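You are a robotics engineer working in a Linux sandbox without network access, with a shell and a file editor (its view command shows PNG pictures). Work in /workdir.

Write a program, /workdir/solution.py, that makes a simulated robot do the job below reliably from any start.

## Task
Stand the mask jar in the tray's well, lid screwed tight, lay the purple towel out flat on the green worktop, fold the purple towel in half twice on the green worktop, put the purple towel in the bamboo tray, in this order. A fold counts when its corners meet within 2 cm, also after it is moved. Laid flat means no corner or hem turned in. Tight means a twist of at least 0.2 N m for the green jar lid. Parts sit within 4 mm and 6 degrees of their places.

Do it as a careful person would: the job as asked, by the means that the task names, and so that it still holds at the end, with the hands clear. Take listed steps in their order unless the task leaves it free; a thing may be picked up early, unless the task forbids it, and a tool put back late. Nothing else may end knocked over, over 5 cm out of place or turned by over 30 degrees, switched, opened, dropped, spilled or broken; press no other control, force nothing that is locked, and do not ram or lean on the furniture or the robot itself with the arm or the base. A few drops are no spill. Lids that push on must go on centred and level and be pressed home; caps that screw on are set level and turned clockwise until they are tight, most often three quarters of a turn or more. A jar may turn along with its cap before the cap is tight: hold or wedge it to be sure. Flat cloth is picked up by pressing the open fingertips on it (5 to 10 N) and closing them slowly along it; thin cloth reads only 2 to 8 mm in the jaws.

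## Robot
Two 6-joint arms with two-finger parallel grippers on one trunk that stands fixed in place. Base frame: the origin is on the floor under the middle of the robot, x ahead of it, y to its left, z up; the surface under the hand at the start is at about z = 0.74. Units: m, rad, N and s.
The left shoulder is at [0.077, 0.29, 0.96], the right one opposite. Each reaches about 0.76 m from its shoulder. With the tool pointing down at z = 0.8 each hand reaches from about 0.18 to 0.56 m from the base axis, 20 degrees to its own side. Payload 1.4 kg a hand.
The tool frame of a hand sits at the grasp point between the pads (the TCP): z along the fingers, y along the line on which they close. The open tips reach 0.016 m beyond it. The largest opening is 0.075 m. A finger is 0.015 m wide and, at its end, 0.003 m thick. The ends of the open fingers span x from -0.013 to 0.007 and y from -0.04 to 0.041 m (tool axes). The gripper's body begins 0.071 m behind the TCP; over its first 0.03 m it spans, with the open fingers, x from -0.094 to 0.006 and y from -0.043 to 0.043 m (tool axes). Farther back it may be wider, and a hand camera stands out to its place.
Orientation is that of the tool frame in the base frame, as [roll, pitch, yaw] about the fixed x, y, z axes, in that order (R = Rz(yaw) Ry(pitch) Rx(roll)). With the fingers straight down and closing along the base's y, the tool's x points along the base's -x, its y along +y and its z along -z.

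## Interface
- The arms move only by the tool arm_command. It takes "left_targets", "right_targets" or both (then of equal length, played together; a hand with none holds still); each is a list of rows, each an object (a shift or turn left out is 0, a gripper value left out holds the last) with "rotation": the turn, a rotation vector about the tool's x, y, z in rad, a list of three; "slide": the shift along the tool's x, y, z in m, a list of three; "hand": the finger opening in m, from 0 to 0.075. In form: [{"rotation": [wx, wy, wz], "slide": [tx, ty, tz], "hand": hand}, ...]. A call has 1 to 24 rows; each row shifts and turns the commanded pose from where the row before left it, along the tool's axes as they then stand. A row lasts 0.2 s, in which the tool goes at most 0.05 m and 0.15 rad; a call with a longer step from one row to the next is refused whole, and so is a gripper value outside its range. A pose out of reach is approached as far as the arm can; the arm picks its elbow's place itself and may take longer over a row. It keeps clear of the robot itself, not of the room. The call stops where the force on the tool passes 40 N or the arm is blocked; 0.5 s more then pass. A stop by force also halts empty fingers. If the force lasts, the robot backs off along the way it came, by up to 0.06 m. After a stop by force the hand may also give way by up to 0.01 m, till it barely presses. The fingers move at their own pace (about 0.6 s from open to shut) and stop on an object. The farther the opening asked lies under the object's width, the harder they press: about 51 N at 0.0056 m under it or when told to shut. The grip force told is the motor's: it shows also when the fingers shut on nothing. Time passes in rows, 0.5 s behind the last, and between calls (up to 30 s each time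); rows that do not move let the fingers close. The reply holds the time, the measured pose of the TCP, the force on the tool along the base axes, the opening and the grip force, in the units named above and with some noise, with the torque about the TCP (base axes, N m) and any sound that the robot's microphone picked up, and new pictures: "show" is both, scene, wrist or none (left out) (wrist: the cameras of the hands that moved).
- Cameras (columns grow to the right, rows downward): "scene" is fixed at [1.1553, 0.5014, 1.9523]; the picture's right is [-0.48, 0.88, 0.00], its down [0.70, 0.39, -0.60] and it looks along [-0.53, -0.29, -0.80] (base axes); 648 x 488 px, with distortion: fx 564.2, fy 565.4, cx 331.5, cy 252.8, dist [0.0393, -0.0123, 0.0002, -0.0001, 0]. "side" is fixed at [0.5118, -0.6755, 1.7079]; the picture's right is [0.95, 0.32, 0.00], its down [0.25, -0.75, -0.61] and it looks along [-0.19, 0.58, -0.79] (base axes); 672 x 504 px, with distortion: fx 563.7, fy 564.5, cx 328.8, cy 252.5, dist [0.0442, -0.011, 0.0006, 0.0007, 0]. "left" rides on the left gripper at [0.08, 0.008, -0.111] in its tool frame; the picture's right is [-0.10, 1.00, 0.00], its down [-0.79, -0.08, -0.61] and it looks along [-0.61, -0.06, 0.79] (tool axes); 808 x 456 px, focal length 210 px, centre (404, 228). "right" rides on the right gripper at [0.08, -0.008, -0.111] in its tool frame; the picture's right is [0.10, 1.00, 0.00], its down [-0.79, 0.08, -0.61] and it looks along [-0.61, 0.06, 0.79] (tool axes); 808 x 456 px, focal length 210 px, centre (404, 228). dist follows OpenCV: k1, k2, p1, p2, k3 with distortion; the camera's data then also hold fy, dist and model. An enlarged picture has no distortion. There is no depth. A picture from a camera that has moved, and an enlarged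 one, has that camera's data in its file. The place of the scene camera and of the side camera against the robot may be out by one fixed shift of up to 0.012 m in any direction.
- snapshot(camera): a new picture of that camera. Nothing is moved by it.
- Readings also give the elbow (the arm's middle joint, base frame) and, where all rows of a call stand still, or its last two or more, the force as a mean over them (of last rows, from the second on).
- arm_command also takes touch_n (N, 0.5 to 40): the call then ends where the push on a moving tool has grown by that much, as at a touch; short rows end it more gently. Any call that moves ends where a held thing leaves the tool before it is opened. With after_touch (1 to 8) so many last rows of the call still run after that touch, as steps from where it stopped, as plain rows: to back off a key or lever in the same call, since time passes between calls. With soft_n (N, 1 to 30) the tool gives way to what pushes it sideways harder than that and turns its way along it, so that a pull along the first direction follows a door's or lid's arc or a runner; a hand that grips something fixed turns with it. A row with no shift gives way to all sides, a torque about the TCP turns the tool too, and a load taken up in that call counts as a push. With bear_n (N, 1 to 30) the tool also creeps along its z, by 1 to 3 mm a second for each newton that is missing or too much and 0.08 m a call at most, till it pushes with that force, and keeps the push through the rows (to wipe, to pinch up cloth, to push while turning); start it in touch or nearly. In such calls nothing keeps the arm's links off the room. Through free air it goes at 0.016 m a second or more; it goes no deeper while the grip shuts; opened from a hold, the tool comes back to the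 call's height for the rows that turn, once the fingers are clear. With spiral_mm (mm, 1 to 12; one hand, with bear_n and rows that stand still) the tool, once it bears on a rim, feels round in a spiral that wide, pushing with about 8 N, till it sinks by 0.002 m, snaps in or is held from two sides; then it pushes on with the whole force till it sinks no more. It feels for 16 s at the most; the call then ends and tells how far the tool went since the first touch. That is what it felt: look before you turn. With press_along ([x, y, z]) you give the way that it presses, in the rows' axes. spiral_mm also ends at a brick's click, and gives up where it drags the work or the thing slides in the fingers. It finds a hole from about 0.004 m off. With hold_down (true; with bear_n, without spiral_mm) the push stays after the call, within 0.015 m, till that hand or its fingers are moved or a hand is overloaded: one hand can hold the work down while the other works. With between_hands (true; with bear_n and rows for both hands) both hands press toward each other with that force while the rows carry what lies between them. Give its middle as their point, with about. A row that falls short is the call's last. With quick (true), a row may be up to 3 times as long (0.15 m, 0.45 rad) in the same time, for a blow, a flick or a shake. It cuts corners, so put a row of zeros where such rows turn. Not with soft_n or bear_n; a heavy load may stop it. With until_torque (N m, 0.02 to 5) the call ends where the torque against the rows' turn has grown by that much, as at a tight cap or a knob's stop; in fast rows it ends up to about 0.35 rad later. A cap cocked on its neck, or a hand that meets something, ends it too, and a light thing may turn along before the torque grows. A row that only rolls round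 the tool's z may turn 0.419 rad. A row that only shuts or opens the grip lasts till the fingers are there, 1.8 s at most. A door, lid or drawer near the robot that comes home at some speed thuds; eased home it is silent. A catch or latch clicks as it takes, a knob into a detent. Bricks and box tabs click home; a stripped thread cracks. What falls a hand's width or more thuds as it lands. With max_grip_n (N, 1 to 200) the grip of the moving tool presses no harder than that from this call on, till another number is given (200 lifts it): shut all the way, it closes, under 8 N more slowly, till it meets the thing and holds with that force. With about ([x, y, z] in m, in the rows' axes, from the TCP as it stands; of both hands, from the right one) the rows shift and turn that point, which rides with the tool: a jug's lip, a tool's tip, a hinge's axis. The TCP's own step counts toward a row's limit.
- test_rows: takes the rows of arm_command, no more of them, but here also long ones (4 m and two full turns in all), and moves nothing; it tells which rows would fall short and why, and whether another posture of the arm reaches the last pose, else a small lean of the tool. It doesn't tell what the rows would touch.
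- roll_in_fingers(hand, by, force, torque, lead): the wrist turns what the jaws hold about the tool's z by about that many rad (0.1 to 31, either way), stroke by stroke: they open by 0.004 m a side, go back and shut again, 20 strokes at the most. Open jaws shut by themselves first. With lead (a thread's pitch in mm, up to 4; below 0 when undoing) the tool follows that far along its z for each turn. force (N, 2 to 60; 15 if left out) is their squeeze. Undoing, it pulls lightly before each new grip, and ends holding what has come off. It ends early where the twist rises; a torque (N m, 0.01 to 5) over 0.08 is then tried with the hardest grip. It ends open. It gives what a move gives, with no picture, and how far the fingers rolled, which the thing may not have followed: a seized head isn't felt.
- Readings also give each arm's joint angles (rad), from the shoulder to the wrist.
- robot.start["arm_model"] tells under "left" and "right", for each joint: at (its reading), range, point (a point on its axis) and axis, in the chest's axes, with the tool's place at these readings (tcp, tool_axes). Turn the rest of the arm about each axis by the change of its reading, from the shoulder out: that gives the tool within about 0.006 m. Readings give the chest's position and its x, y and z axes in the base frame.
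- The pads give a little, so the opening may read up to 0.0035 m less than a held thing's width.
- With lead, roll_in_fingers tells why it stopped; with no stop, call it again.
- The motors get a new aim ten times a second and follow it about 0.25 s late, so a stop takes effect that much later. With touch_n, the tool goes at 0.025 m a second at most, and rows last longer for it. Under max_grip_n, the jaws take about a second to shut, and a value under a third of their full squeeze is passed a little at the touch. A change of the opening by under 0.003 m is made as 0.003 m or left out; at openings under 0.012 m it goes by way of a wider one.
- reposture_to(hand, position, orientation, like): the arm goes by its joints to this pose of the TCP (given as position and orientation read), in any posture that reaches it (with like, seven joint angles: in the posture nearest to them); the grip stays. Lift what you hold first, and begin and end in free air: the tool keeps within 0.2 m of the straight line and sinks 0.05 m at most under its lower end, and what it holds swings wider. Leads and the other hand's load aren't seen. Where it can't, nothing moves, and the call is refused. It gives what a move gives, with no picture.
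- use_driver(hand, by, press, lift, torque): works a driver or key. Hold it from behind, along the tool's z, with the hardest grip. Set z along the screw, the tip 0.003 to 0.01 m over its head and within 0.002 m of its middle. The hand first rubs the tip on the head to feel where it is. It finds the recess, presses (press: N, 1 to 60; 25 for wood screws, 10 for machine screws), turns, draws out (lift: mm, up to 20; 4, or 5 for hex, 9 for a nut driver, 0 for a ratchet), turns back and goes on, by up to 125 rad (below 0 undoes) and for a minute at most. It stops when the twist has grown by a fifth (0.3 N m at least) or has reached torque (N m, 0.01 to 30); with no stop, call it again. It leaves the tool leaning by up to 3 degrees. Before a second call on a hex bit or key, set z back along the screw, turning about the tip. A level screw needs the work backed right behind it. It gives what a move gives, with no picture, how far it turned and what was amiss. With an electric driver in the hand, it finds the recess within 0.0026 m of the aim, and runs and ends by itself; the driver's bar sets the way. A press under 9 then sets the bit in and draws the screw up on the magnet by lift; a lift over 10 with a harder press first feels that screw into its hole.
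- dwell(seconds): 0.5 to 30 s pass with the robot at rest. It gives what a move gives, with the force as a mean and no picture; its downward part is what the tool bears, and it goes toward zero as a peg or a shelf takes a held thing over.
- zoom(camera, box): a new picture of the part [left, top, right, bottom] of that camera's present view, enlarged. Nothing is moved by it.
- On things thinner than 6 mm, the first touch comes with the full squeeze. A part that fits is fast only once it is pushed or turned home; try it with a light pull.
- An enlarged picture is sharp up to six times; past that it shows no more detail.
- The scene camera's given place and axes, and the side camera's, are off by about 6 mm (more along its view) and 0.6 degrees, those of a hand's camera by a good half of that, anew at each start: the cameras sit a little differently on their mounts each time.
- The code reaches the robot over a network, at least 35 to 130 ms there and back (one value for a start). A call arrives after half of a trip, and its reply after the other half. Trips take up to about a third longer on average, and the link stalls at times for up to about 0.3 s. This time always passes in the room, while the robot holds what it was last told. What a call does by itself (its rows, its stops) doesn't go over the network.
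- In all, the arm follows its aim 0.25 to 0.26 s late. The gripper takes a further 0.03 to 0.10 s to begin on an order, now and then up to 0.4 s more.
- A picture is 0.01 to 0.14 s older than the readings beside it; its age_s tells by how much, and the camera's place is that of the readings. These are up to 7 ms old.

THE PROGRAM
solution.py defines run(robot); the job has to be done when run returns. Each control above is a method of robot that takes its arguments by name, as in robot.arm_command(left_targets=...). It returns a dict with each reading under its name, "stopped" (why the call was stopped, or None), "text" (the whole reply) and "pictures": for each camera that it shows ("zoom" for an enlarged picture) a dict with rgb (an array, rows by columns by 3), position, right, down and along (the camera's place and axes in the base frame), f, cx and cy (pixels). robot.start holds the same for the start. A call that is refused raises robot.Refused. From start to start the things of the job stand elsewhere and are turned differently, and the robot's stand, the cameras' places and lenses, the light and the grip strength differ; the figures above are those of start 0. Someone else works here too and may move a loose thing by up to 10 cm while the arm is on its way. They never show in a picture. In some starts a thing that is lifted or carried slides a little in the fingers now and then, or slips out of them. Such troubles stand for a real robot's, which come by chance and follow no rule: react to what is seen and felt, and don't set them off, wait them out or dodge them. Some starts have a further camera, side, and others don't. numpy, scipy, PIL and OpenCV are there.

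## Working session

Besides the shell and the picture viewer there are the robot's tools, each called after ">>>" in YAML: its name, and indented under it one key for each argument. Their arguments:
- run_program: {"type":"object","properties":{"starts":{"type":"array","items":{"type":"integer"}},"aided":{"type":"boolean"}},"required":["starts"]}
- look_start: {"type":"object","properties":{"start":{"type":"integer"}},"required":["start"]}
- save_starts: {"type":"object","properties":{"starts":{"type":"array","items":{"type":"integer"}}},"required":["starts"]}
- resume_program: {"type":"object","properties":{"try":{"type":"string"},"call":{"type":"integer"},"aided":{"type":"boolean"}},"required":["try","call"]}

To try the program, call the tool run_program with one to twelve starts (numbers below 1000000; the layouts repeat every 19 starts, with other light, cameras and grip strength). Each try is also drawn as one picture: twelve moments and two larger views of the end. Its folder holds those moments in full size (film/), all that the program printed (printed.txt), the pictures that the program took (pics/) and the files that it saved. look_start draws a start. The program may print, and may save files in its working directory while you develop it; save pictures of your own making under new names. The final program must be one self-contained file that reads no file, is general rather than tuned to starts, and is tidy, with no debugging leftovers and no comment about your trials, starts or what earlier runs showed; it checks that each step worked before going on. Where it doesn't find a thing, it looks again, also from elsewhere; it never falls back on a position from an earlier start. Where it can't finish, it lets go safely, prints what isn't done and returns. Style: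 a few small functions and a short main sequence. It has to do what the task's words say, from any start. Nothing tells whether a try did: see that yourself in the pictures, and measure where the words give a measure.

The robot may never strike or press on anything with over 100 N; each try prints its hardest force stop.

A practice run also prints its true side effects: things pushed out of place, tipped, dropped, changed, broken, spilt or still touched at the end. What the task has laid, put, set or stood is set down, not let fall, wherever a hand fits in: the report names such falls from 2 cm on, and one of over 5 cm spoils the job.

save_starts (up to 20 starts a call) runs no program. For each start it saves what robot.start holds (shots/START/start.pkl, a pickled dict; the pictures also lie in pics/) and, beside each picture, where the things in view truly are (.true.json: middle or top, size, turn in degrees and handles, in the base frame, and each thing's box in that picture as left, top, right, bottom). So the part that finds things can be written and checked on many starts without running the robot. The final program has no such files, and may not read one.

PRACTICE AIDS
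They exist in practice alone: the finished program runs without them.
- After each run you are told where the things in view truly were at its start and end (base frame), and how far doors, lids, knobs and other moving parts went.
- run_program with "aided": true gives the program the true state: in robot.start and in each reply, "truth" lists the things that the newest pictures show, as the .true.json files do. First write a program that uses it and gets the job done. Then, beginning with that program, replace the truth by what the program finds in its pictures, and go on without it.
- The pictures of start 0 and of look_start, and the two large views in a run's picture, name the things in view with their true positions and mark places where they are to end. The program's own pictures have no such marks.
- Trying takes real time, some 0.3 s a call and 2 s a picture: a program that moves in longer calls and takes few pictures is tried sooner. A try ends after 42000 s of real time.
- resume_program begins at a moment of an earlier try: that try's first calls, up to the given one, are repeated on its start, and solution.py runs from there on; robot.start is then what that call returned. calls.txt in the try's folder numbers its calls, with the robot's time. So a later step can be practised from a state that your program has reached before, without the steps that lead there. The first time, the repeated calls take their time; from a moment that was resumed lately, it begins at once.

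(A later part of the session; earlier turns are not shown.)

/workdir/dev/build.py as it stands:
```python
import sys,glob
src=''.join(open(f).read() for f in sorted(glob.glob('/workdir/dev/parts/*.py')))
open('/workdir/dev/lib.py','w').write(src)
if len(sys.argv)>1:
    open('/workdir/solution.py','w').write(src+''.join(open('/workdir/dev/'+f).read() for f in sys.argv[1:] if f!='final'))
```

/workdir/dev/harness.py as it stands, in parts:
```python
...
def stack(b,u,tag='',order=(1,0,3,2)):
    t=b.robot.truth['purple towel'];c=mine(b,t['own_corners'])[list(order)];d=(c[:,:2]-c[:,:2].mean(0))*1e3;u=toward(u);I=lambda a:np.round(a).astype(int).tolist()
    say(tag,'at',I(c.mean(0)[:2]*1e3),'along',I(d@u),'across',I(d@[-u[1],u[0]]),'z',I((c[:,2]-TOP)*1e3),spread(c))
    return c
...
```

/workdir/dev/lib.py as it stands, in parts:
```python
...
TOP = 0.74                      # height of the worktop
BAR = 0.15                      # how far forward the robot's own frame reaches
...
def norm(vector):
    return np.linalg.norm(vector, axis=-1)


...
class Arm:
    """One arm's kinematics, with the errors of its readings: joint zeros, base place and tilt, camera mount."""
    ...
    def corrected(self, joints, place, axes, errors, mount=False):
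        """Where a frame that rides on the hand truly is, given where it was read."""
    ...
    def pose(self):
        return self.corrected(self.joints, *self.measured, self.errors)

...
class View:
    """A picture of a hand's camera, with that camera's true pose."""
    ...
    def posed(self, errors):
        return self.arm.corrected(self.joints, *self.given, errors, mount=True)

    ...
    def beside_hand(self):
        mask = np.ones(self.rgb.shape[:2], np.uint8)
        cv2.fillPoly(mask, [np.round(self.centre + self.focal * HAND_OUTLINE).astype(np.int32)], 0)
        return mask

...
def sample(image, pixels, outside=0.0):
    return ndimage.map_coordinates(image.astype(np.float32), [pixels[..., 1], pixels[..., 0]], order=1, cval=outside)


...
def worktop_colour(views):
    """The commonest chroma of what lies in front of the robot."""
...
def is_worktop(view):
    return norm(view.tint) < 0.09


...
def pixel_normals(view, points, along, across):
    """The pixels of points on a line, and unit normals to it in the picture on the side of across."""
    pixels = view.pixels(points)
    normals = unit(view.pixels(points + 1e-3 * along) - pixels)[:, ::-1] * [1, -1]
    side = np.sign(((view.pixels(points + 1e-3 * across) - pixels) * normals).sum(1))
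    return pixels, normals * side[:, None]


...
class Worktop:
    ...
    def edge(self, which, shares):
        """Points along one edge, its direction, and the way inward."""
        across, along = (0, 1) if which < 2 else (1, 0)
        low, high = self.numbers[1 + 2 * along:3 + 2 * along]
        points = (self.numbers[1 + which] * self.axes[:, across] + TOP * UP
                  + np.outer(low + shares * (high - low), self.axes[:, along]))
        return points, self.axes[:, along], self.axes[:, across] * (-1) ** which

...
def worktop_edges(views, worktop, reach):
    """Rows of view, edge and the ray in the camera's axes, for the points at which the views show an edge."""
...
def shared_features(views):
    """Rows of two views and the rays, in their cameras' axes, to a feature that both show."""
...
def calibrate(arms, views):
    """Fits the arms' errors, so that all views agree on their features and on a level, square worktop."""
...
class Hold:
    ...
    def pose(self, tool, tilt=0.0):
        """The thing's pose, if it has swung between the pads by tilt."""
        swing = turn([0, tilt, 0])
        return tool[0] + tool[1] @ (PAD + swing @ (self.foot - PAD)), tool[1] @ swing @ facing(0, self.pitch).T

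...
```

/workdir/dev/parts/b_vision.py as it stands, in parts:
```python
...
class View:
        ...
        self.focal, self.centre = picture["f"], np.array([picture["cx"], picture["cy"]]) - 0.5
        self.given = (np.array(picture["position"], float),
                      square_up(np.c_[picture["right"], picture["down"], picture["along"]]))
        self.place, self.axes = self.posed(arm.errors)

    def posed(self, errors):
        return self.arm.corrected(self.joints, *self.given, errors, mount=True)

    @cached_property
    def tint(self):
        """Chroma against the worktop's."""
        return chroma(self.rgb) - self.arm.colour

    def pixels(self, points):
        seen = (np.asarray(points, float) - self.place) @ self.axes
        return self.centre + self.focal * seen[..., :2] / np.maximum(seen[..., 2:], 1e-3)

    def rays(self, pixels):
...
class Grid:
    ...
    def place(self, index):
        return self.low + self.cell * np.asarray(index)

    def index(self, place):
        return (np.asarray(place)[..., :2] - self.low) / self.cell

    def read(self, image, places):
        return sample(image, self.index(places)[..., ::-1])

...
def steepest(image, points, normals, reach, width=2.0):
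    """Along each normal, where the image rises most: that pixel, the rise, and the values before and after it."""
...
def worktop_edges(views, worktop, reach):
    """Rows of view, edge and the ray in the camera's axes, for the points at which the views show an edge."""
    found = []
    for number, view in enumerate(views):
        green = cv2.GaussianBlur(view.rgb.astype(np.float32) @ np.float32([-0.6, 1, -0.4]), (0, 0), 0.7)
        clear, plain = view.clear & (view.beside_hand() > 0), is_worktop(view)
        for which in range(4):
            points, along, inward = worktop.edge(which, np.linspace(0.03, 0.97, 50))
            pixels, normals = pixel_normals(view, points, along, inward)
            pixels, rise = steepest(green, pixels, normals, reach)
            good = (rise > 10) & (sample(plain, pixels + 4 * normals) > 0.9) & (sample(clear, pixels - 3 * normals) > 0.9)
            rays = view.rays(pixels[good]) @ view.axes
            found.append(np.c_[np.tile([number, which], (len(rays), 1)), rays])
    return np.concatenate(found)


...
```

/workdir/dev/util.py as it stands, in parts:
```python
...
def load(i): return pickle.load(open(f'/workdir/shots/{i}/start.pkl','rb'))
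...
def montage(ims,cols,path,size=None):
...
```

>>> run_program:
  starts: [62,68,69,37,51,49,42,31,39]
  aided: true

```text
start 62: the program ran to its end; ended at 60 s after 23 calls; force stops 0; side effects: none; picture: runs/068_start62/film.png
truly, at the start (base frame, m): mask jar middle [0.366, 0.229, 0.764], turned 138.0 degrees; green jar lid middle [0.389, 0.393, 0.747], turned 128.0 degrees; purple towel middle [0.415, 0.008, 0.766], its own corners [[0.326, -0.039, 0.743], [0.478, -0.104, 0.743], [0.521, 0.068, 0.743], [0.326, -0.022, 0.785]], 24% lying open; green worktop top [0.435, -0.012, 0.74], turned -90.0 degrees; tray top [0.301, -0.348, 0.745], turned -90.0 degrees; bamboo tray middle [0.337, -0.348, 0.753], turned -90.0 degrees; tester wipe middle [0.404, 0.517, 0.804], its own corners [[0.373, 0.55, 0.803], [0.375, 0.49, 0.803], [0.435, 0.484, 0.803], [0.433, 0.544, 0.803]], 100% lying open; compact lid middle [0.305, 0.57, 0.814], turned to -0.0 degrees (shut 0.0, open 115.0); blush compact middle [0.305, 0.57, 0.805], turned -90.0 degrees
truly, at the end (base frame, m): mask jar middle [0.366, 0.229, 0.764], turned 138.0 degrees; green jar lid middle [0.389, 0.393, 0.747], turned 128.0 degrees; purple towel middle [0.415, 0.008, 0.766], its own corners [[0.326, -0.039, 0.743], [0.478, -0.104, 0.743], [0.521, 0.068, 0.743], [0.326, -0.022, 0.785]], 24% lying open; green worktop top [0.435, -0.012, 0.74], turned -90.0 degrees; tray top [0.301, -0.348, 0.745], turned -90.0 degrees; compact lid middle [0.305, 0.57, 0.814], turned to -0.0 degrees (shut 0.0, open 115.0); blush compact middle [0.305, 0.57, 0.805], turned -90.0 degrees; tester wipe middle [0.404, 0.517, 0.804], its own corners [[0.373, 0.55, 0.803], [0.375, 0.49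, 0.803], [0.435, 0.484, 0.803], [0.433, 0.544, 0.803]], 100% lying open; bamboo tray middle [0.337, -0.348, 0.753], turned -90.0 degrees; stray mascara middle [0.395, 0.63, 0.86], turned 0.0 degrees; pink scent flask middle [0.275, -0.633, 0.774], turned -85.0 degrees; tester brush middle [0.338, 0.687, 0.808], turned 86.0 degrees; atomiser pump middle [0.425, -0.653, 0.782], turned -90.0 degrees; purple scent flask middle [0.291, -0.703, 0.774], turned -87.0 degrees; glass cloth middle [0.538, 0.588, 0.803], its own corners [[0.459, 0.66, 0.804], [0.467, 0.512, 0.803], [0.614, 0.517, 0.803], [0.606, 0.665, 0.803]], 100% lying open; tester brush middle [0.338, 0.727, 0.808], turned 86.0 degrees
truly, parts that move: compact lid turns from 0 (shut) to 115 (open) degrees: -0 at the start, -0 to -0 on the way, -0 at the end

start 68: the program ran to its end; ended at 59 s after 23 calls; force stops 0; side effects: none; picture: runs/068_start68/film.png
truly, at the start (base frame, m): mask jar middle [0.498, 0.17, 0.764], turned 72.0 degrees; green jar lid middle [0.252, 0.165, 0.747], turned -137.0 degrees; purple towel middle [0.394, 0.081, 0.764], its own corners [[0.312, 0.024, 0.743], [0.472, -0.017, 0.743], [0.531, 0.095, 0.743], [0.301, 0.04, 0.759]], 26% lying open; green worktop top [0.435, -0.062, 0.74], turned -90.0 degrees; tray top [0.301, -0.397, 0.745], turned -90.0 degrees; compact lid middle [0.305, 0.52, 0.814], turned to -0.0 degrees (shut 0.0, open 115.0); blush compact middle [0.305, 0.52, 0.805], turned -90.0 degrees; tester wipe middle [0.404, 0.467, 0.804], its own corners [[0.373, 0.5, 0.803], [0.375, 0.44, 0.803], [0.435, 0.434, 0.803], [0.433, 0.494, 0.803]], 100% lying open; stray mascara middle [0.395, 0.58, 0.86], turned 0.0 degrees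; tester brush middle [0.338, 0.637, 0.808], turned 86.0 degrees; tester brush middle [0.338, 0.677, 0.808], turned 86.0 degrees; bamboo tray middle [0.337, -0.397, 0.753], turned -90.0 degrees; glass cloth middle [0.538, 0.538, 0.803], its own corners [[0.459, 0.61, 0.804], [0.467, 0.462, 0.803], [0.614, 0.467, 0.803], [0.606, 0.615, 0.803]], 100% lying open
truly, at the end (base frame, m): mask jar middle [0.498, 0.17, 0.764], turned 72.0 degrees; green jar lid middle [0.252, 0.165, 0.747], turned -137.0 degrees; purple towel middle [0.394, 0.081, 0.764], its own corners [[0.312, 0.024, 0.743], [0.472, -0.017, 0.743], [0.531, 0.095, 0.743], [0.301, 0.04, 0.759]], 26% lying open; green worktop top [0.435, -0.062, 0.74], turned -90.0 degrees; tray top [0.301, -0.397, 0.745], turned -90.0 degrees; compact lid middle [0.305, 0.52, 0.814], turned to -0.0 degrees (shut 0.0, open 115.0); blush compact middle [0.305, 0.52, 0.805], turned -90.0 degrees; tester wipe middle [0.404, 0.467, 0.804], its own corners [[0.373, 0.5, 0.803], [0.375, 0.44, 0.803], [0.435, 0.434, 0.803], [0.433, 0.494, 0.803]], 100% lying open; stray mascara middle [0.395, 0.58, 0.86], turned 0.0 degrees; bamboo tray middle [0.337, -0.397, 0.753], turned -90.0 degrees; tester brush middle [0.338, 0.637, 0.808], turned 86.0 degrees; tester brush middle [0.338, 0.677, 0.808], turned 86.0 degrees; glass cloth middle [0.538, 0.538, 0.803], its own corners [[0.459, 0.61, 0.804], [0.467, 0.462, 0.803], [0.614, 0.467, 0.803], [0.606, 0.615, 0.803]], 100% lying open; pink scent flask middle [0.275, -0.683, 0.774], turned -85.0 degrees; atomiser pump middle [0.425, -0.703, 0.782], turned -90.0 degrees; purple scent flask middle [0.291, -0.753, 0.774], turned -87.0 degrees
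truly, parts that move: compact lid turns from 0 (shut) to 115 (open) degrees: -0 at the start, -0 to -0 on the way, -0 at the end

start 69: the program ran to its end; ended at 61 s after 23 calls; force stops 0; side effects: none; picture: runs/068_start69/film.png
truly, at the start (base frame, m): mask jar middle [0.484, 0.354, 0.764], turned 58.0 degrees; green jar lid middle [0.19, 0.397, 0.747], turned -4.0 degrees; purple towel middle [0.372, 0.141, 0.764], its own corners [[0.296, 0.06, 0.743], [0.467, 0.053, 0.743], [0.499, 0.21, 0.747], [0.288, 0.091, 0.762]], 26% lying open; green worktop top [0.435, 0.038, 0.74], turned -90.0 degrees; tray top [0.301, -0.298, 0.745], turned -90.0 degrees; bamboo tray middle [0.337, -0.298, 0.753], turned -90.0 degrees
truly, at the end (base frame, m): mask jar middle [0.484, 0.354, 0.764], turned 58.0 degrees; green jar lid middle [0.19, 0.397, 0.747], turned -4.0 degrees; purple towel middle [0.372, 0.141, 0.764], its own corners [[0.296, 0.06, 0.743], [0.467, 0.053, 0.743], [0.499, 0.21, 0.747], [0.288, 0.091, 0.762]], 26% lying open; green worktop top [0.435, 0.038, 0.74], turned -90.0 degrees; tray top [0.301, -0.298, 0.745], turned -90.0 degrees; tester wipe middle [0.404, 0.567, 0.804], its own corners [[0.373, 0.6, 0.803], [0.375, 0.54, 0.803], [0.435, 0.534, 0.803], [0.433, 0.594, 0.803]], 100% lying open; bamboo tray middle [0.337, -0.298, 0.753], turned -90.0 degrees; compact lid middle [0.305, 0.62, 0.814], turned to -0.0 degrees (shut 0.0, open 115.0); blush compact middle [0.305, 0.62, 0.805], turned -90.0 degrees; pink scent flask middle [0.275, -0.583, 0.774], turned -85.0 degrees; atomiser pump middle [0.425, -0.603, 0.782], turned -90.0 degrees; stray mascara middle [0.395, 0.68, 0.86], turned 0.0 degrees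; purple scent flask middle [0.291, -0.653, 0.774], turned -87.0 degrees; atomiser pump middle [0.425, -0.653, 0.782], turned -90.0 degrees; pump holder middle [0.425, -0.653, 0.769], turned -90.0 degrees; atomiser pump middle [0.425, -0.703, 0.782], turned -90.0 degrees
truly, parts that move: compact lid turns from 0 (shut) to 115 (open) degrees: -0 at the start, -0 to -0 on the way, -0 at the end

start 37: the program ran to its end; ended at 61 s after 23 calls; force stops 0; side effects: none; picture: runs/068_start37/film.png
truly, at the start (base frame, m): mask jar middle [0.497, 0.258, 0.764], turned 128.0 degrees; green jar lid middle [0.583, 0.413, 0.747], turned -122.0 degrees; purple towel middle [0.464, 0.122, 0.765], its own corners [[0.378, 0.099, 0.743], [0.499, -0.004, 0.743], [0.568, 0.149, 0.743], [0.366, 0.103, 0.778]], 26% lying open; green worktop top [0.435, 0.038, 0.74], turned -90.0 degrees; tray top [0.301, -0.298, 0.745], turned -90.0 degrees; compact lid middle [0.305, 0.62, 0.814], turned to -0.0 degrees (shut 0.0, open 115.0); blush compact middle [0.305, 0.62, 0.805], turned -90.0 degrees; tester wipe middle [0.404, 0.567, 0.804], its own corners [[0.373, 0.6, 0.803], [0.375, 0.54, 0.803], [0.435, 0.534, 0.803], [0.433, 0.594, 0.803]], 100% lying open; stray mascara middle [0.395, 0.68, 0.86], turned 0.0 degrees; bamboo tray middle [0.337, -0.298, 0.753], turned -90.0 degrees; tester brush middle [0.338, 0.737, 0.808], turned 86.0 degrees; tester brush middle [0.338, 0.777, 0.808], turned 86.0 degrees; glass cloth middle [0.538, 0.638, 0.803], its own corners [[0.459, 0.71, 0.804], [0.467, 0.562, 0.803], [0.614, 0.567, 0.803], [0.606, 0.715, 0.803]], 100% lying open
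truly, at the end (base frame, m): mask jar middle [0.497, 0.258, 0.764], turned 128.0 degrees; green jar lid middle [0.583, 0.413, 0.747], turned -122.0 degrees; purple towel middle [0.464, 0.122, 0.765], its own corners [[0.378, 0.099, 0.743], [0.499, -0.004, 0.743], [0.568, 0.149, 0.743], [0.366, 0.103, 0.779]], 26% lying open; green worktop top [0.435, 0.038, 0.74], turned -90.0 degrees; tray top [0.301, -0.298, 0.745], turned -90.0 degrees; tester wipe middle [0.404, 0.567, 0.804], its own corners [[0.373, 0.6, 0.803], [0.375, 0.54, 0.803], [0.435, 0.534, 0.803], [0.433, 0.594, 0.803]], 100% lying open; bamboo tray middle [0.337, -0.298, 0.753], turned -90.0 degrees; compact lid middle [0.305, 0.62, 0.814], turned to -0.0 degrees (shut 0.0, open 115.0); blush compact middle [0.305, 0.62, 0.805], turned -90.0 degrees; pink scent flask middle [0.275, -0.583, 0.774], turned -85.0 degrees; atomiser pump middle [0.425, -0.603, 0.782], turned -90.0 degrees; stray mascara middle [0.395, 0.68, 0.86], turned 0.0 degrees; purple scent flask middle [0.291, -0.653, 0.774], turned -87.0 degrees; atomiser pump middle [0.425, -0.653, 0.782], turned -90.0 degrees; pump holder middle [0.425, -0.653, 0.769], turned -90.0 degrees; atomiser pump middle [0.425, -0.703, 0.782], turned -90.0 degrees
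truly, parts that move: compact lid turns from 0 (shut) to 115 (open) degrees: -0 at the start, -0 to -0 on the way, -0 at the end

start 51: the program ran to its end; ended at 61 s after 23 calls; force stops 0; side effects: none; picture: runs/068_start51/film.png
truly, at the start (base frame, m): mask jar middle [0.328, 0.376, 0.764], turned -78.0 degrees; green jar lid middle [0.495, 0.354, 0.747], turned 57.0 degrees; purple towel middle [0.368, 0.01, 0.766], its own corners [[0.296, -0.061, 0.743], [0.461, -0.083, 0.743], [0.45, 0.109, 0.743], [0.284, -0.035, 0.769]], 26% lying open; green worktop top [0.435, -0.012, 0.74], turned -90.0 degrees; tray top [0.301, -0.348, 0.745], turned -90.0 degrees; compact lid middle [0.305, 0.57, 0.814], turned to -0.0 degrees (shut 0.0, open 115.0); blush compact middle [0.305, 0.57, 0.805], turned -90.0 degrees; tester wipe middle [0.404, 0.517, 0.804], its own corners [[0.373, 0.55, 0.803], [0.375, 0.49, 0.803], [0.435, 0.484, 0.803], [0.433, 0.544, 0.803]], 100% lying open; stray mascara middle [0.395, 0.63, 0.86], turned 0.0 degrees; tester brush middle [0.338, 0.687, 0.808], turned 86.0 degrees; tester brush middle [0.338, 0.727, 0.808], turned 86.0 degrees; glass cloth middle [0.538, 0.588, 0.803], its own corners [[0.459, 0.66, 0.804], [0.467, 0.512, 0.803], [0.614, 0.517, 0.803], [0.606, 0.665, 0.803]], 100% lying open; bamboo tray middle [0.337, -0.348, 0.753], turned -90.0 degrees
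truly, at the end (base frame, m): mask jar middle [0.328, 0.376, 0.764], turned -78.0 degrees; green jar lid middle [0.495, 0.354, 0.747], turned 57.0 degrees; purple towel middle [0.368, 0.011, 0.765], its own corners [[0.296, -0.061, 0.743], [0.461, -0.083, 0.743], [0.455, 0.109, 0.743], [0.278, -0.029, 0.772]], 26% lying open; green worktop top [0.435, -0.012, 0.74], turned -90.0 degrees; tray top [0.301, -0.348, 0.745], turned -90.0 degrees; compact lid middle [0.305, 0.57, 0.814], turned to -0.0 degrees (shut 0.0, open 115.0); tester wipe middle [0.404, 0.517, 0.804], its own corners [[0.373, 0.55, 0.803], [0.375, 0.49, 0.803], [0.435, 0.484, 0.803], [0.433, 0.544, 0.803]], 100% lying open; blush compact middle [0.305, 0.57, 0.805], turned -90.0 degrees; bamboo tray middle [0.337, -0.348, 0.753], turned -90.0 degrees; stray mascara middle [0.395, 0.63, 0.86], turned 0.0 degrees; pink scent flask middle [0.275, -0.633, 0.774], turned -85.0 degrees; tester brush middle [0.338, 0.687, 0.808], turned 86.0 degrees; atomiser pump middle [0.425, -0.653, 0.782], turned -90.0 degrees; glass cloth middle [0.538, 0.588, 0.803], its own corners [[0.459, 0.66, 0.804], [0.467, 0.512, 0.803], [0.614, 0.517, 0.803], [0.606, 0.665, 0.803]], 100% lying open; purple scent flask middle [0.291, -0.703, 0.774], turned -87.0 degrees; tester brush middle [0.338, 0.727, 0.808], turned 86.0 degrees
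truly, parts that move: compact lid turns from 0 (shut) to 115 (open) degrees: -0 at the start, -0 to -0 on the way, -0 at the end

start 49: the program ran to its end; ended at 59 s after 23 calls; force stops 0; side effects: none; picture: runs/068_start49/film.png
truly, at the start (base frame, m): mask jar middle [0.498, 0.17, 0.764], turned 72.0 degrees; green jar lid middle [0.252, 0.165, 0.747], turned -137.0 degrees; purple towel middle [0.394, 0.081, 0.764], its own corners [[0.312, 0.024, 0.743], [0.472, -0.017, 0.743], [0.531, 0.095, 0.743], [0.301, 0.04, 0.759]], 26% lying open; green worktop top [0.435, -0.062, 0.74], turned -90.0 degrees; tray top [0.301, -0.397, 0.745], turned -90.0 degrees; compact lid middle [0.305, 0.52, 0.814], turned to -0.0 degrees (shut 0.0, open 115.0); blush compact middle [0.305, 0.52, 0.805], turned -90.0 degrees; tester wipe middle [0.404, 0.467, 0.804], its own corners [[0.373, 0.5, 0.803], [0.375, 0.44, 0.803], [0.435, 0.434, 0.803], [0.433, 0.494, 0.803]], 100% lying open; stray mascara middle [0.395, 0.58, 0.86], turned 0.0 degrees; tester brush middle [0.338, 0.637, 0.808], turned 86.0 degrees; tester brush middle [0.338, 0.677, 0.808], turned 86.0 degrees; bamboo tray middle [0.337, -0.397, 0.753], turned -90.0 degrees; glass cloth middle [0.538, 0.538, 0.803], its own corners [[0.459, 0.61, 0.804], [0.467, 0.462, 0.803], [0.614, 0.467, 0.803], [0.606, 0.615, 0.803]], 100% lying open
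truly, at the end (base frame, m): mask jar middle [0.498, 0.17, 0.764], turned 72.0 degrees; green jar lid middle [0.252, 0.165, 0.747], turned -137.0 degrees; purple towel middle [0.394, 0.081, 0.764], its own corners [[0.312, 0.024, 0.743], [0.472, -0.017, 0.743], [0.531, 0.095, 0.743], [0.301, 0.04, 0.759]], 26% lying open; green worktop top [0.435, -0.062, 0.74], turned -90.0 degrees; tray top [0.301, -0.397, 0.745], turned -90.0 degrees; compact lid middle [0.305, 0.52, 0.814], turned to -0.0 degrees (shut 0.0, open 115.0); blush compact middle [0.305, 0.52, 0.805], turned -90.0 degrees; tester wipe middle [0.404, 0.467, 0.804], its own corners [[0.373, 0.5, 0.803], [0.375, 0.44, 0.803], [0.435, 0.434, 0.803], [0.433, 0.494, 0.803]], 100% lying open; stray mascara middle [0.395, 0.58, 0.86], turned 0.0 degrees; bamboo tray middle [0.337, -0.397, 0.753], turned -90.0 degrees; tester brush middle [0.338, 0.637, 0.808], turned 86.0 degrees; tester brush middle [0.338, 0.677, 0.808], turned 86.0 degrees; glass cloth middle [0.538, 0.538, 0.803], its own corners [[0.459, 0.61, 0.804], [0.467, 0.462, 0.803], [0.614, 0.467, 0.803], [0.606, 0.615, 0.803]], 100% lying open; pink scent flask middle [0.275, -0.683, 0.774], turned -85.0 degrees; atomiser pump middle [0.425, -0.703, 0.782], turned -90.0 degrees; purple scent flask middle [0.291, -0.753, 0.774], turned -87.0 degrees
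truly, parts that move: compact lid turns from 0 (shut) to 115 (open) degrees: -0 at the start, -0 to -0 on the way, -0 at the end

start 42: the program ran to its end; ended at 60 s after 23 calls; force stops 0; side effects: none; picture: runs/068_start42/film.png
truly, at the start (base frame, m): mask jar middle [0.332, 0.252, 0.764], turned -62.0 degrees; green jar lid middle [0.66, 0.279, 0.747], turned 65.0 degrees; purple towel middle [0.562, 0.068, 0.763], its own corners [[0.467, 0.021, 0.743], [0.619, -0.05, 0.743], [0.712, 0.092, 0.749], [0.469, 0.046, 0.769]], 28% lying open; green worktop top [0.535, -0.012, 0.74], turned -90.0 degrees; tray top [0.401, -0.348, 0.745], turned -90.0 degrees; compact lid middle [0.405, 0.57, 0.814], turned to -0.0 degrees (shut 0.0, open 115.0); blush compact middle [0.405, 0.57, 0.805], turned -90.0 degrees; tester wipe middle [0.504, 0.517, 0.804], its own corners [[0.473, 0.55, 0.803], [0.475, 0.49, 0.803], [0.535, 0.484, 0.803], [0.533, 0.544, 0.803]], 100% lying open; stray mascara middle [0.495, 0.63, 0.86], turned 0.0 degrees; tester brush middle [0.438, 0.687, 0.808], turned 86.0 degrees; bamboo tray middle [0.437, -0.348, 0.753], turned -90.0 degrees; tester brush middle [0.438, 0.727, 0.808], turned 86.0 degrees; glass cloth middle [0.638, 0.588, 0.803], its own corners [[0.559, 0.66, 0.804], [0.567, 0.512, 0.803], [0.714, 0.517, 0.803], [0.706, 0.665, 0.803]], 100% lying open
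truly, at the end (base frame, m): mask jar middle [0.332, 0.252, 0.764], turned -62.0 degrees; green jar lid middle [0.66, 0.279, 0.747], turned 65.0 degrees; purple towel middle [0.562, 0.068, 0.763], its own corners [[0.467, 0.021, 0.743], [0.619, -0.05, 0.743], [0.712, 0.092, 0.749], [0.469, 0.046, 0.769]], 28% lying open; green worktop top [0.535, -0.012, 0.74], turned -90.0 degrees; tray top [0.401, -0.348, 0.745], turned -90.0 degrees; compact lid middle [0.405, 0.57, 0.814], turned to -0.0 degrees (shut 0.0, open 115.0); blush compact middle [0.405, 0.57, 0.805], turned -90.0 degrees; bamboo tray middle [0.437, -0.348, 0.753], turned -90.0 degrees; tester wipe middle [0.504, 0.517, 0.804], its own corners [[0.473, 0.55, 0.803], [0.475, 0.49, 0.803], [0.535, 0.484, 0.803], [0.533, 0.544, 0.803]], 100% lying open; pink scent flask middle [0.375, -0.633, 0.774], turned -85.0 degrees; stray mascara middle [0.495, 0.63, 0.86], turned 0.0 degrees; tester brush middle [0.438, 0.687, 0.808], turned 86.0 degrees; purple scent flask middle [0.391, -0.703, 0.774], turned -87.0 degrees; atomiser pump middle [0.525, -0.653, 0.782], turned -90.0 degrees; tester brush middle [0.438, 0.727, 0.808], turned 86.0 degrees; atomiser pump middle [0.525, -0.703, 0.782], turned -90.0 degrees
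truly, parts that move: compact lid turns from 0 (shut) to 115 (open) degrees: -0 at the start, -0 to -0 on the way, -0 at the end

start 31: the program ran to its end; ended at 61 s after 23 calls; force stops 0; side effects: none; picture: runs/068_start31/film.png
truly, at the start (base frame, m): mask jar middle [0.484, 0.354, 0.764], turned 58.0 degrees; green jar lid middle [0.19, 0.397, 0.747], turned -4.0 degrees; purple towel middle [0.372, 0.141, 0.764], its own corners [[0.296, 0.06, 0.743], [0.467, 0.053, 0.743], [0.499, 0.21, 0.747], [0.288, 0.091, 0.762]], 26% lying open; green worktop top [0.435, 0.038, 0.74], turned -90.0 degrees; tray top [0.301, -0.298, 0.745], turned -90.0 degrees; compact lid middle [0.305, 0.62, 0.814], turned to -0.0 degrees (shut 0.0, open 115.0); blush compact middle [0.305, 0.62, 0.805], turned -90.0 degrees; tester wipe middle [0.404, 0.567, 0.804], its own corners [[0.373, 0.6, 0.803], [0.375, 0.54, 0.803], [0.435, 0.534, 0.803], [0.433, 0.594, 0.803]], 100% lying open; stray mascara middle [0.395, 0.68, 0.86], turned 0.0 degrees; tester brush middle [0.338, 0.737, 0.808], turned 86.0 degrees; bamboo tray middle [0.337, -0.298, 0.753], turned -90.0 degrees; tester brush middle [0.338, 0.777, 0.808], turned 86.0 degrees; glass cloth middle [0.538, 0.638, 0.803], its own corners [[0.459, 0.71, 0.804], [0.467, 0.562, 0.803], [0.614, 0.567, 0.803], [0.606, 0.715, 0.803]], 100% lying open
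truly, at the end (base frame, m): mask jar middle [0.484, 0.354, 0.764], turned 58.0 degrees; green jar lid middle [0.19, 0.397, 0.747], turned -4.0 degrees; purple towel middle [0.372, 0.141, 0.764], its own corners [[0.296, 0.06, 0.743], [0.467, 0.053, 0.743], [0.499, 0.21, 0.747], [0.288, 0.091, 0.762]], 26% lying open; green worktop top [0.435, 0.038, 0.74], turned -90.0 degrees; tray top [0.301, -0.298, 0.745], turned -90.0 degrees; tester wipe middle [0.404, 0.567, 0.804], its own corners [[0.373, 0.6, 0.803], [0.375, 0.54, 0.803], [0.435, 0.534, 0.803], [0.433, 0.594, 0.803]], 100% lying open; bamboo tray middle [0.337, -0.298, 0.753], turned -90.0 degrees; compact lid middle [0.305, 0.62, 0.814], turned to -0.0 degrees (shut 0.0, open 115.0); blush compact middle [0.305, 0.62, 0.805], turned -90.0 degrees; pink scent flask middle [0.275, -0.583, 0.774], turned -85.0 degrees; atomiser pump middle [0.425, -0.603, 0.782], turned -90.0 degrees; stray mascara middle [0.395, 0.68, 0.86], turned 0.0 degrees; purple scent flask middle [0.291, -0.653, 0.774], turned -87.0 degrees; atomiser pump middle [0.425, -0.653, 0.782], turned -90.0 degrees; pump holder middle [0.425, -0.653, 0.769], turned -90.0 degrees; atomiser pump middle [0.425, -0.703, 0.782], turned -90.0 degrees
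truly, parts that move: compact lid turns from 0 (shut) to 115 (open) degrees: -0 at the start, -0 to -0 on the way, -0 at the end

start 39: the program ran to its end; ended at 60 s after 23 calls; force stops 0; side effects: none; picture: runs/068_start39/film.png
truly, at the start (base frame, m): mask jar middle [0.62, 0.358, 0.764], turned 161.0 degrees; green jar lid middle [0.433, 0.34, 0.747], turned 95.0 degrees; purple towel middle [0.547, 0.082, 0.763], its own corners [[0.455, 0.028, 0.743], [0.62, -0.02, 0.743], [0.675, 0.13, 0.743], [0.455, 0.035, 0.776]], 27% lying open; green worktop top [0.585, 0.038, 0.74], turned -90.0 degrees; tray top [0.451, -0.298, 0.745], turned -90.0 degrees; compact lid middle [0.455, 0.62, 0.814], turned to -0.0 degrees (shut 0.0, open 115.0); blush compact middle [0.455, 0.62, 0.805], turned -90.0 degrees; bamboo tray middle [0.487, -0.298, 0.753], turned -90.0 degrees; tester wipe middle [0.554, 0.567, 0.804], its own corners [[0.523, 0.6, 0.803], [0.525, 0.54, 0.803], [0.585, 0.534, 0.803], [0.583, 0.594, 0.803]], 100% lying open; stray mascara middle [0.545, 0.68, 0.86], turned 0.0 degrees; tester brush middle [0.488, 0.737, 0.808], turned 86.0 degrees; tester brush middle [0.488, 0.777, 0.808], turned 86.0 degrees
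truly, at the end (base frame, m): mask jar middle [0.62, 0.358, 0.764], turned 161.0 degrees; green jar lid middle [0.433, 0.34, 0.747], turned 95.0 degrees; purple towel middle [0.547, 0.082, 0.763], its own corners [[0.455, 0.028, 0.743], [0.62, -0.02, 0.743], [0.675, 0.13, 0.743], [0.455, 0.035, 0.776]], 27% lying open; green worktop top [0.585, 0.038, 0.74], turned -90.0 degrees; tray top [0.451, -0.298, 0.745], turned -90.0 degrees; pink scent flask middle [0.425, -0.583, 0.774], turned -85.0 degrees; compact lid middle [0.455, 0.62, 0.814], turned to -0.0 degrees (shut 0.0, open 115.0); blush compact middle [0.455, 0.62, 0.805], turned -90.0 degrees; bamboo tray middle [0.487, -0.298, 0.753], turned -90.0 degrees; tester wipe middle [0.554, 0.567, 0.804], its own corners [[0.523, 0.6, 0.803], [0.525, 0.54, 0.803], [0.585, 0.534, 0.803], [0.583, 0.594, 0.803]], 100% lying open; purple scent flask middle [0.441, -0.653, 0.774], turned -87.0 degrees; stray mascara middle [0.545, 0.68, 0.86], turned 0.0 degrees; atomiser pump middle [0.575, -0.603, 0.782], turned -90.0 degrees; teal scent flask middle [0.433, -0.722, 0.774], turned -97.0 degrees; atomiser pump middle [0.575, -0.653, 0.782], turned -90.0 degrees; tester brush middle [0.488, 0.737, 0.808], turned 86.0 degrees
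truly, parts that move: compact lid turns from 0 (shut) to 115 (open) degrees: -0 at the start, -0 to -0 on the way, -0 at the end
```

```bash
cd /workdir/dev; cat > v17.py <<'E'
import glob,pickle,sys,time
from util import *
import lib
from lib import *
np.set_printoptions(suppress=True,precision=1,linewidth=220)
def loadcal(d):
    c=pickle.load(open(d+'/cal.pkl','rb'));arms=(Arm('left',c['start']),Arm('right',c['start']));A={a.side:a for a in arms};views=[]
    for r in c['views']:
        v=View.__new__(View);v.__dict__.update(r);v.arm=A[r['side']];v.place,v.axes=v.posed(v.arm.errors);views.append(v)
    for a in arms: a.colour=worktop_colour([v for v in views if v.arm is a])
    return c,arms,views
def low(pose): return min((pose[0]+pose[1]@[0,s*.039,.016])[2] for s in(-1,1))-TOP
if __name__=='__main__':
  for d in sorted(glob.glob('/workdir/runs/068_*')):
    c,arms,views=loadcal(d);A={a.side:a for a in arms}
    if len(sys.argv)>1:
        t=time.time();w=calibrate(arms,views)
        print(d[-7:],'size %.1f %.1f'%((w.far-w.near)*1e3,(w.left-w.right)*1e3),np.array([low(A[t['side']].corrected(t['joints'],*t['measured'],A[t['side']].errors)) for t in c['touches']])*1e3,arms[0].errors[6:11]*1e3,'%.0fs'%(time.time()-t))
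    else: print(d[-7:],np.array([low(t['pose']) for t in c['touches']])*1e3,[t['F'][2] for t in c['touches']])
E
python3 v17.py
```

```text
start31 [-3.2 -2.3  1.  -1.6 -1.4 -1.8] [7.4, 6.4, 6.3, 5.9, 5.5, 5.4]
start37 [-1.  -1.2 -0.1 -1.5 -0.7 -1.3] [9.1, 7.2, 7.9, 6.7, 5.8, 4.7]
start39 [-1.4 -0.7 -0.5 -0.8 -0.5 -0.6] [5.6, 5.7, 5.8, 5.9, 5.6, 5.3]
start42 [-2.5 -1.7 -1.4 -2.2 -1.1 -1.3] [8.2, 4.8, 5.2, 6.7, 7.3, 5.1]
start49 [-2.6 -1.8 -2.5 -1.6 -1.6 -1.6] [7.6, 5.5, 6.5, 8.1, 4.4, 6.8]
start51 [-0.7  0.1  0.1 -1.9 -1.7 -1.6] [7.0, 5.8, 6.3, 7.0, 6.1, 7.0]
start62 [-3.2 -2.4 -2.8 -0.3  0.  -0.3] [4.3, 4.1, 4.9, 7.0, 6.5, 8.4]
start68 [-2.1 -1.5 -2.  -1.3 -1.  -1. ] [6.5, 6.3, 5.9, 8.0, 4.7, 6.0]
start69 [-5.8 -4.8 -1.7 -1.1 -1.3 -1.1] [1.8, 2.4, 4.7, 6.9, 5.7, 6.6]
```

```bash
cd /workdir/dev; python3 v17.py 1; head -40 ../runs/066_start62/dev.txt | cut -c1-170
```

```text
start31 size 611.7 915.7 [-3.2 -2.3  1.  -1.6 -1.4 -1.8] [  3.6  -0.3  -5.   -6.4 -14.4] 5s
start37 size 612.5 916.5 [-1.  -1.2 -0.1 -1.5 -0.7 -1.3] [10.5  2.7 -0.6  0.1 -7.8] 5s
start39 size 616.9 919.3 [-1.4 -0.7 -0.5 -0.8 -0.5 -0.6] [-15.   -0.8  -1.9  -2.9 -20.5] 5s
start42 size 614.4 917.4 [-2.5 -1.7 -1.4 -2.2 -1.1 -1.3] [  6.7  -0.5  -4.2   0.2 -22.5] 4s
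start49 size 612.3 917.2 [-2.6 -1.8 -2.5 -1.6 -1.6 -1.6] [-5.8  1.  -2.1  4.1 -6.3] 5s
start51 size 614.5 917.6 [-0.7  0.1  0.1 -1.9 -1.7 -1.6] [ -4.4   0.1  -1.9   1.3 -18.8] 5s
start62 size 613.3 919.4 [-3.2 -2.4 -2.8 -0.3  0.  -0.3] [-1.8 -1.9 -3.3 -1.6 -7.4] 5s
start68 size 591.8 917.1 [-2.1 -1.5 -2.  -1.3 -1.  -1. ] [-5.3  0.1 -1.7  5.5 -5.3] 5s
start69 size 610.3 915.8 [-5.8 -4.8 -1.7 -1.1 -1.3 -1.1] [  2.6  -0.3  -9.1  -7.9 -18. ] 5s
12 step [404. 394.]
12 pick the lid 0 -0.03318
15 measure [m1] the lid [402.5 391.2   0. ] 0.14 0.97
18 at l [399 391 24] [-0.01 -0.0 -0.03] Fz 3.7 gap 74.8 [400.5 391.3  19. ]
22 hold [m2] the lid [396.6 389.9  29.8] 0.36 -0.009312 [-3.5  0.  24.2]
25 hold [m3] the lid [386.6 283.   66.2] 0.36 -0.009312 [-0.2 -0.  15.4]
25 measure [m4] the jar [375.5 232.5   0. ] 0.25 0.90
30 seat the jar 0.007107 [ 1.6 -2.6]
34 seat the jar 0.007511 [ 1.4 -3. ]
38 seat the jar 0.007035 [2.7 2.2]
42 seat the jar 0.007117 [1.4 0.8]
46 seat the jar 0.007285 [2.6 2.6]
50 seat the jar 0.007256 [1.8 2.5]
54 seat the jar 0.007012 [2.4 0.8]
54 FAILED the lid did not go home
57 hold [m5] the lid [404.  391.8  50.5] 0.47 0.01569 [ 0.2 -0.  15.1]
  ! 59 arm_command ['stopped in row 2 (left hand): the force on the tool passed its limit at 48 N (the readings are from after the stop); the commanded pose is now the me
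FAILED the left hand met something
wall 147.6646134853363 92.8
```

```bash
cd /workdir/dev; cat > v18.py <<'E'
from v17 import *
c,arms,views=loadcal('/workdir/runs/068_start'+sys.argv[1])
w=calibrate(arms,views);E=worktop_edges(views,w,5);P=shared_features(views)
ims=[]
for k,v in enumerate(views):
    if v.arm.side!='left': continue
    I=v.rgb.copy();px=lambda r:tuple(np.int32(v.centre+v.focal*r[:2]/r[2]+.5).tolist())
    for e in E[E[:,0]==k]: cv2.circle(I,px(e[2:]),2,(255,0,0),-1)
    for p in P:
        i,j=int(p[0]),int(p[1])
        if k in(i,j):
            a,b=views[i].axes@p[2:5],views[j].axes@p[5:];base=views[i].place-views[j].place;ca,cb=np.cross(base,a),np.cross(base,b);r=abs(ca@b)/np.hypot(norm(ca),norm(cb))*210
            cv2.circle(I,px(p[2:5] if k==i else p[5:]),2,(0,0,255) if r<1 else (255,255,0),-1)
    ims.append(I[::-1,::-1])
montage(ims,3,'/workdir/pics/m.png',size=(606,342))
E
python3 v18.py 69
```

```text
(no output)
```

View /workdir/pics/m.png

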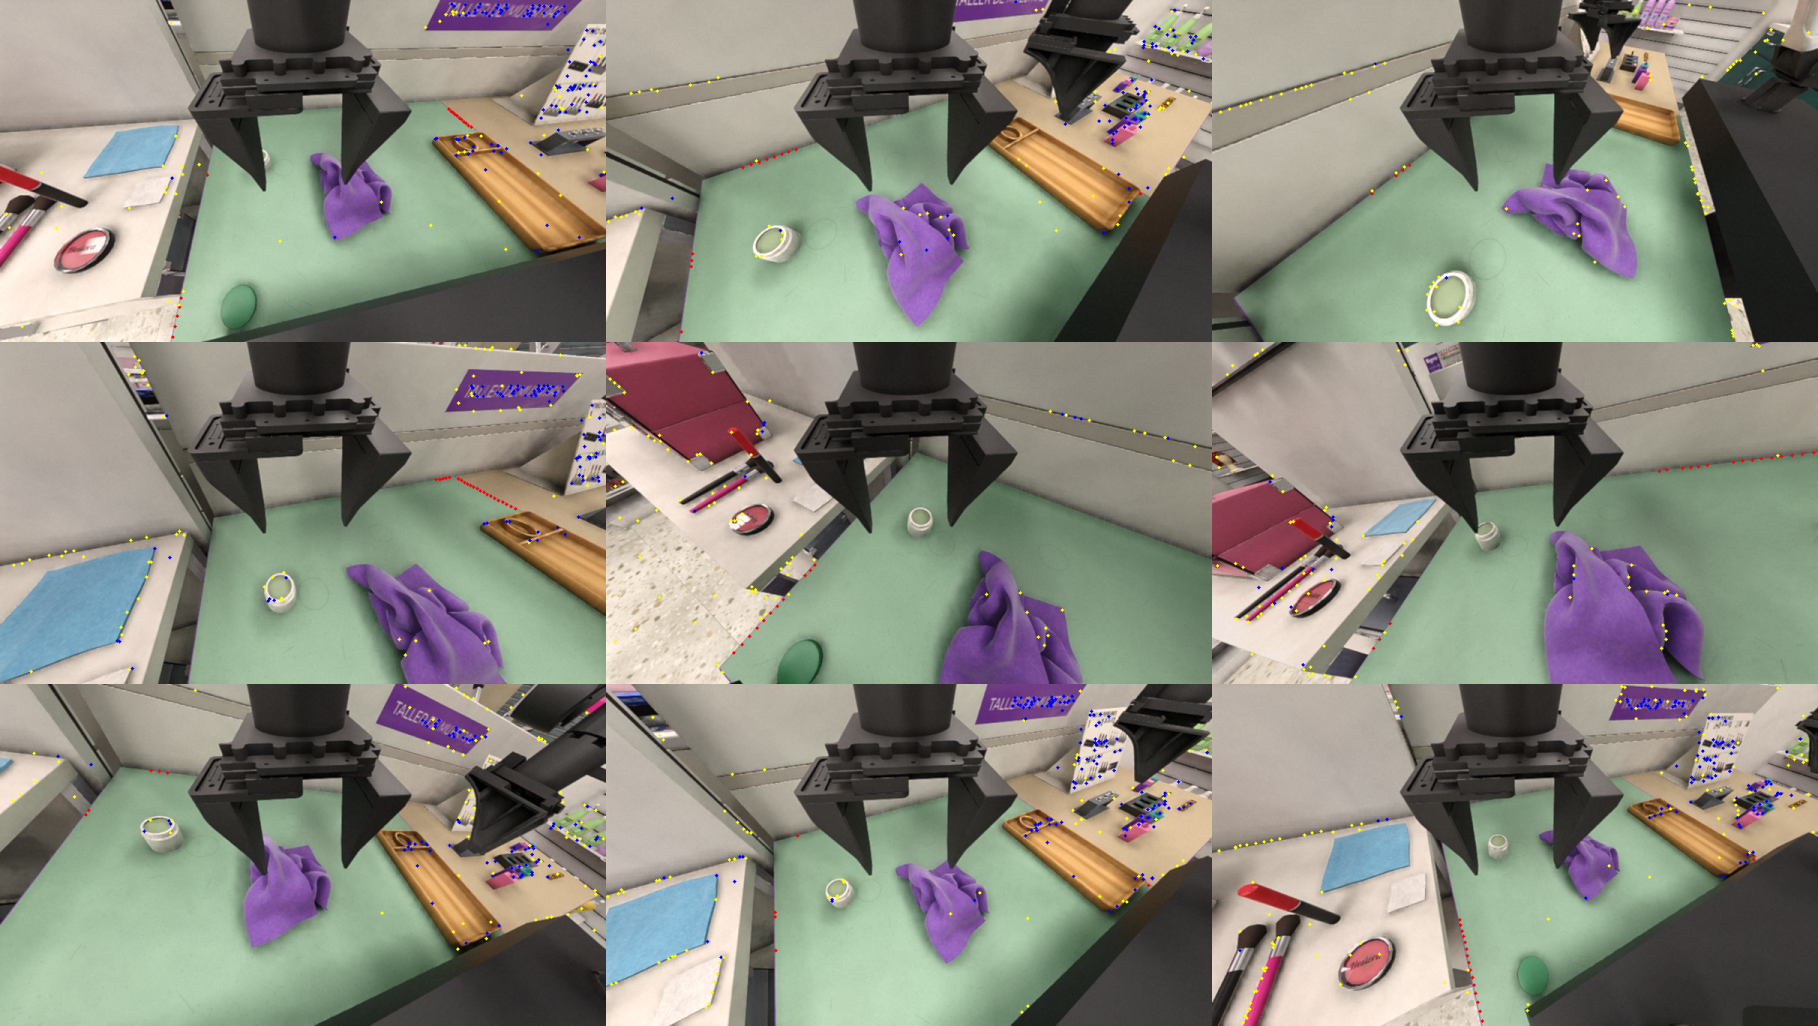

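```bash
cd /workdir/dev; cat > v19.py <<'E'
from v17 import *
for s in sys.argv[1:]:
  c,arms,views=loadcal('/workdir/runs/068_start'+s)
  w=calibrate(arms,views)
  for side,which in (('left',1),('left',3),('left',0),('right',2)):
    prof=[]
    for v in views:
        if v.arm.side!=side: continue
        points, along, inward = w.edge(which, np.linspace(0.03, 0.97, 50))
        px,n=pixel_normals(v,points,along,inward);ok=(sample(v.beside_hand(),px+9*n)>.9)&(sample(v.beside_hand(),px-9*n)>.9)&(sample(is_worktop(v),px+12*n)>.9)
        st=np.array([-6,-4,-3,-2,-1,0,1,2,3,4,6,8]);q=px[ok,None]+n[ok,None]*st[:,None]
        green = cv2.GaussianBlur(v.rgb.astype(np.float32) @ np.float32([-0.6, 1, -0.4]), (0, 0), 0.7)
        prof.append(np.stack([sample(green,q),sample(v.rgb[...,1],q),100*sample(is_worktop(v),q),100*sample(v.clear,q)],1))
    prof=np.concatenate(prof);print(s,side,which,len(prof));print(prof.mean(0).round().astype(int))
E
python3 v19.py 69 62
```

```text
69 left 1 70
[[  2   1   1   2   4   9  16  21  23  24  25  25]
 [106  92  87  83  83  97 113 122 124 127 132 137]
 [  0   0   0   0   2  40  91 100  98  89  86  97]
 [ 49  43  43  43  43  44  47  53  63  88 100 100]]
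69 left 3 214
[[  1  -1  -3  -4  -4   1   8  14  19  22  26  27]
 [ 87  85  82  81  90 111 130 139 148 155 161 164]
 [  0   0   0   0   1   5  32  62  75  85  98 100]
 [ 18  20  20  21  25  33  46  60  75  83  97 100]]
69 left 0 47
[[ 1  2  2  2  2  2  2  2  2  2  3  5]
 [49 49 49 49 49 50 50 50 50 50 50 54]
 [10 33 33 32 34 36 34 33 36 36 40 42]
 [13 11 11 11 11 12 13 13 13 13 13 13]]
69 right 2 133
[[ -6 -31 -44 -45 -28  -2  21  33  36  36  36  36]
 [184 155 123 114 131 180 203 204 203 202 199 196]
 [  0   0   0   0   0   0  26  92 100 100 100 100]
 [100 100 100 100 100 100 100 100 100 100 100 100]]
62 left 1 71
[[  7   6   6   6   6   9  13  18  23  26  28  29]
 [110  98  93  87  82  84  90  99 106 112 117 122]
 [  0   0   0   0   0  16  44  70  87  96  96 100]
 [ 53  43  29  24  25  25  26  27  30  46  98 100]]
62 left 3 197
[[  4   2   0   0   1   6  11  16  18  21  26  28]
 [ 66  62  59  59  68  81  95 100 103 111 121 123]
 [  1   0   0   0   2  12  31  56  67  70  96  99]
 [ 10  10  10  12  15  22  32  41  51  61  71  94]]
62 left 0 28
[[ 4  4  4  4  5  6  8  9  9  9  9  9]
 [37 37 35 35 36 40 47 49 49 49 49 49]
 [17 25 25 24 23 29 33 43 47 54 49 56]
 [21 18 18 18 18 18 20 19 23 21 25 25]]
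62 right 2 98
[[ -2 -19 -29 -31 -19   2  19  28  30  30  30  29]
 [132 118  89  74  89 131 147 147 147 147 145 144]
 [  0   0   0   0   0   0  29  92 100 100 100 100]
 [100 100 100 100 100 100 100 100 100 100 100 100]]
```

```bash
cd /workdir/dev; python3 - <<'E'
s=open('parts/b_vision.py').read()
old=s[s.index("        clear, plain = view.clear & (view.beside_hand() > 0), is_worktop(view)"):s.index("            rays = view.rays(pixels[good]) @ view.axes")]
new='''        clear, plain = view.beside_hand() & view.beside_frame(), is_worktop(view)
        for which in range(4):
            points, along, inward = worktop.edge(which, np.linspace(0.03, 0.97, 50))
            pixels, normals = pixel_normals(view, points, along, inward)
            pixels, rise = steepest(green, pixels, normals, reach)
            good = (rise > 8) & (sample(plain, pixels + 6 * normals) > 0.9) & (sample(clear, pixels - 3 * normals) > 0.9)
'''
s=s.replace(old,new)
s=s.replace('''    @cached_property
    def clear(self):''','''    def beside_frame(self):
        """Where the robot's own frame doesn't hide the worktop."""
        rays = self.rays(np.moveaxis(np.indices(self.rgb.shape[:2])[::-1], 0, -1))
        drop = max(self.place[2] - TOP - 0.1, 0)
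        return (self.place[0] - BAR - 0.005) * -rays[..., 2] + drop * rays[..., 0] > 0

    @cached_property
    def clear(self):''')
open('parts/b_vision.py','w').write(s)
E
python3 build.py; python3 v17.py 1; sed -i 's/I=v.rgb.copy();/I=(v.rgb*(.6+.4*v.beside_frame()[...,None])+(~v.beside_frame()[...,None])*[40,0,0]).astype(np.uint8);/' v18.py; python3 v18.py 69
```

```text
start31 size 611.8 917.4 [-2.3 -1.4  1.6 -1.5 -1.  -1.5] [  2.1   0.7  -4.2  -6.8 -17.6] 6s
start37 size 613.7 918.2 [-0.5 -0.5  0.3 -1.6 -0.6 -1.3] [  9.    3.7  -0.4   0.1 -10.6] 6s
start39 size 616.6 919.0 [-1.5 -0.8 -0.5 -0.8 -0.5 -0.6] [-15.   -0.9  -2.1  -3.5 -20.1] 5s
start42 size 615.3 919.0 [-2.2 -1.4 -0.8 -1.4 -0.6 -0.7] [  6.7   0.1  -3.4  -1.7 -22.5] 6s
start49 size 599.2 917.0 [-2.  -1.2 -1.8 -1.4 -1.3 -1.5] [-7.4  1.1 -1.2  3.3 -7.9] 5s
start51 size 610.1 917.2 [-1.5 -0.7 -0.5 -2.  -1.8 -1.8] [ -4.6   0.6  -2.6   0.1 -17.7] 6s
start62 size 612.0 919.2 [-0.7  0.2  0.1 -0.5 -0.3 -0.5] [ -4.8  -1.8  -0.6  -4.7 -12. ] 5s
start68 size 593.9 919.2 [-0.9 -0.5 -0.8 -0.6 -0.3 -0.4] [-6.9  1.5  0.1  3.3 -4.9] 5s
start69 size 611.6 919.1 [-3.4 -2.2 -0.3 -0.5 -0.6 -0.4] [  2.3   1.2  -7.2  -4.8 -20.3] 5s
```

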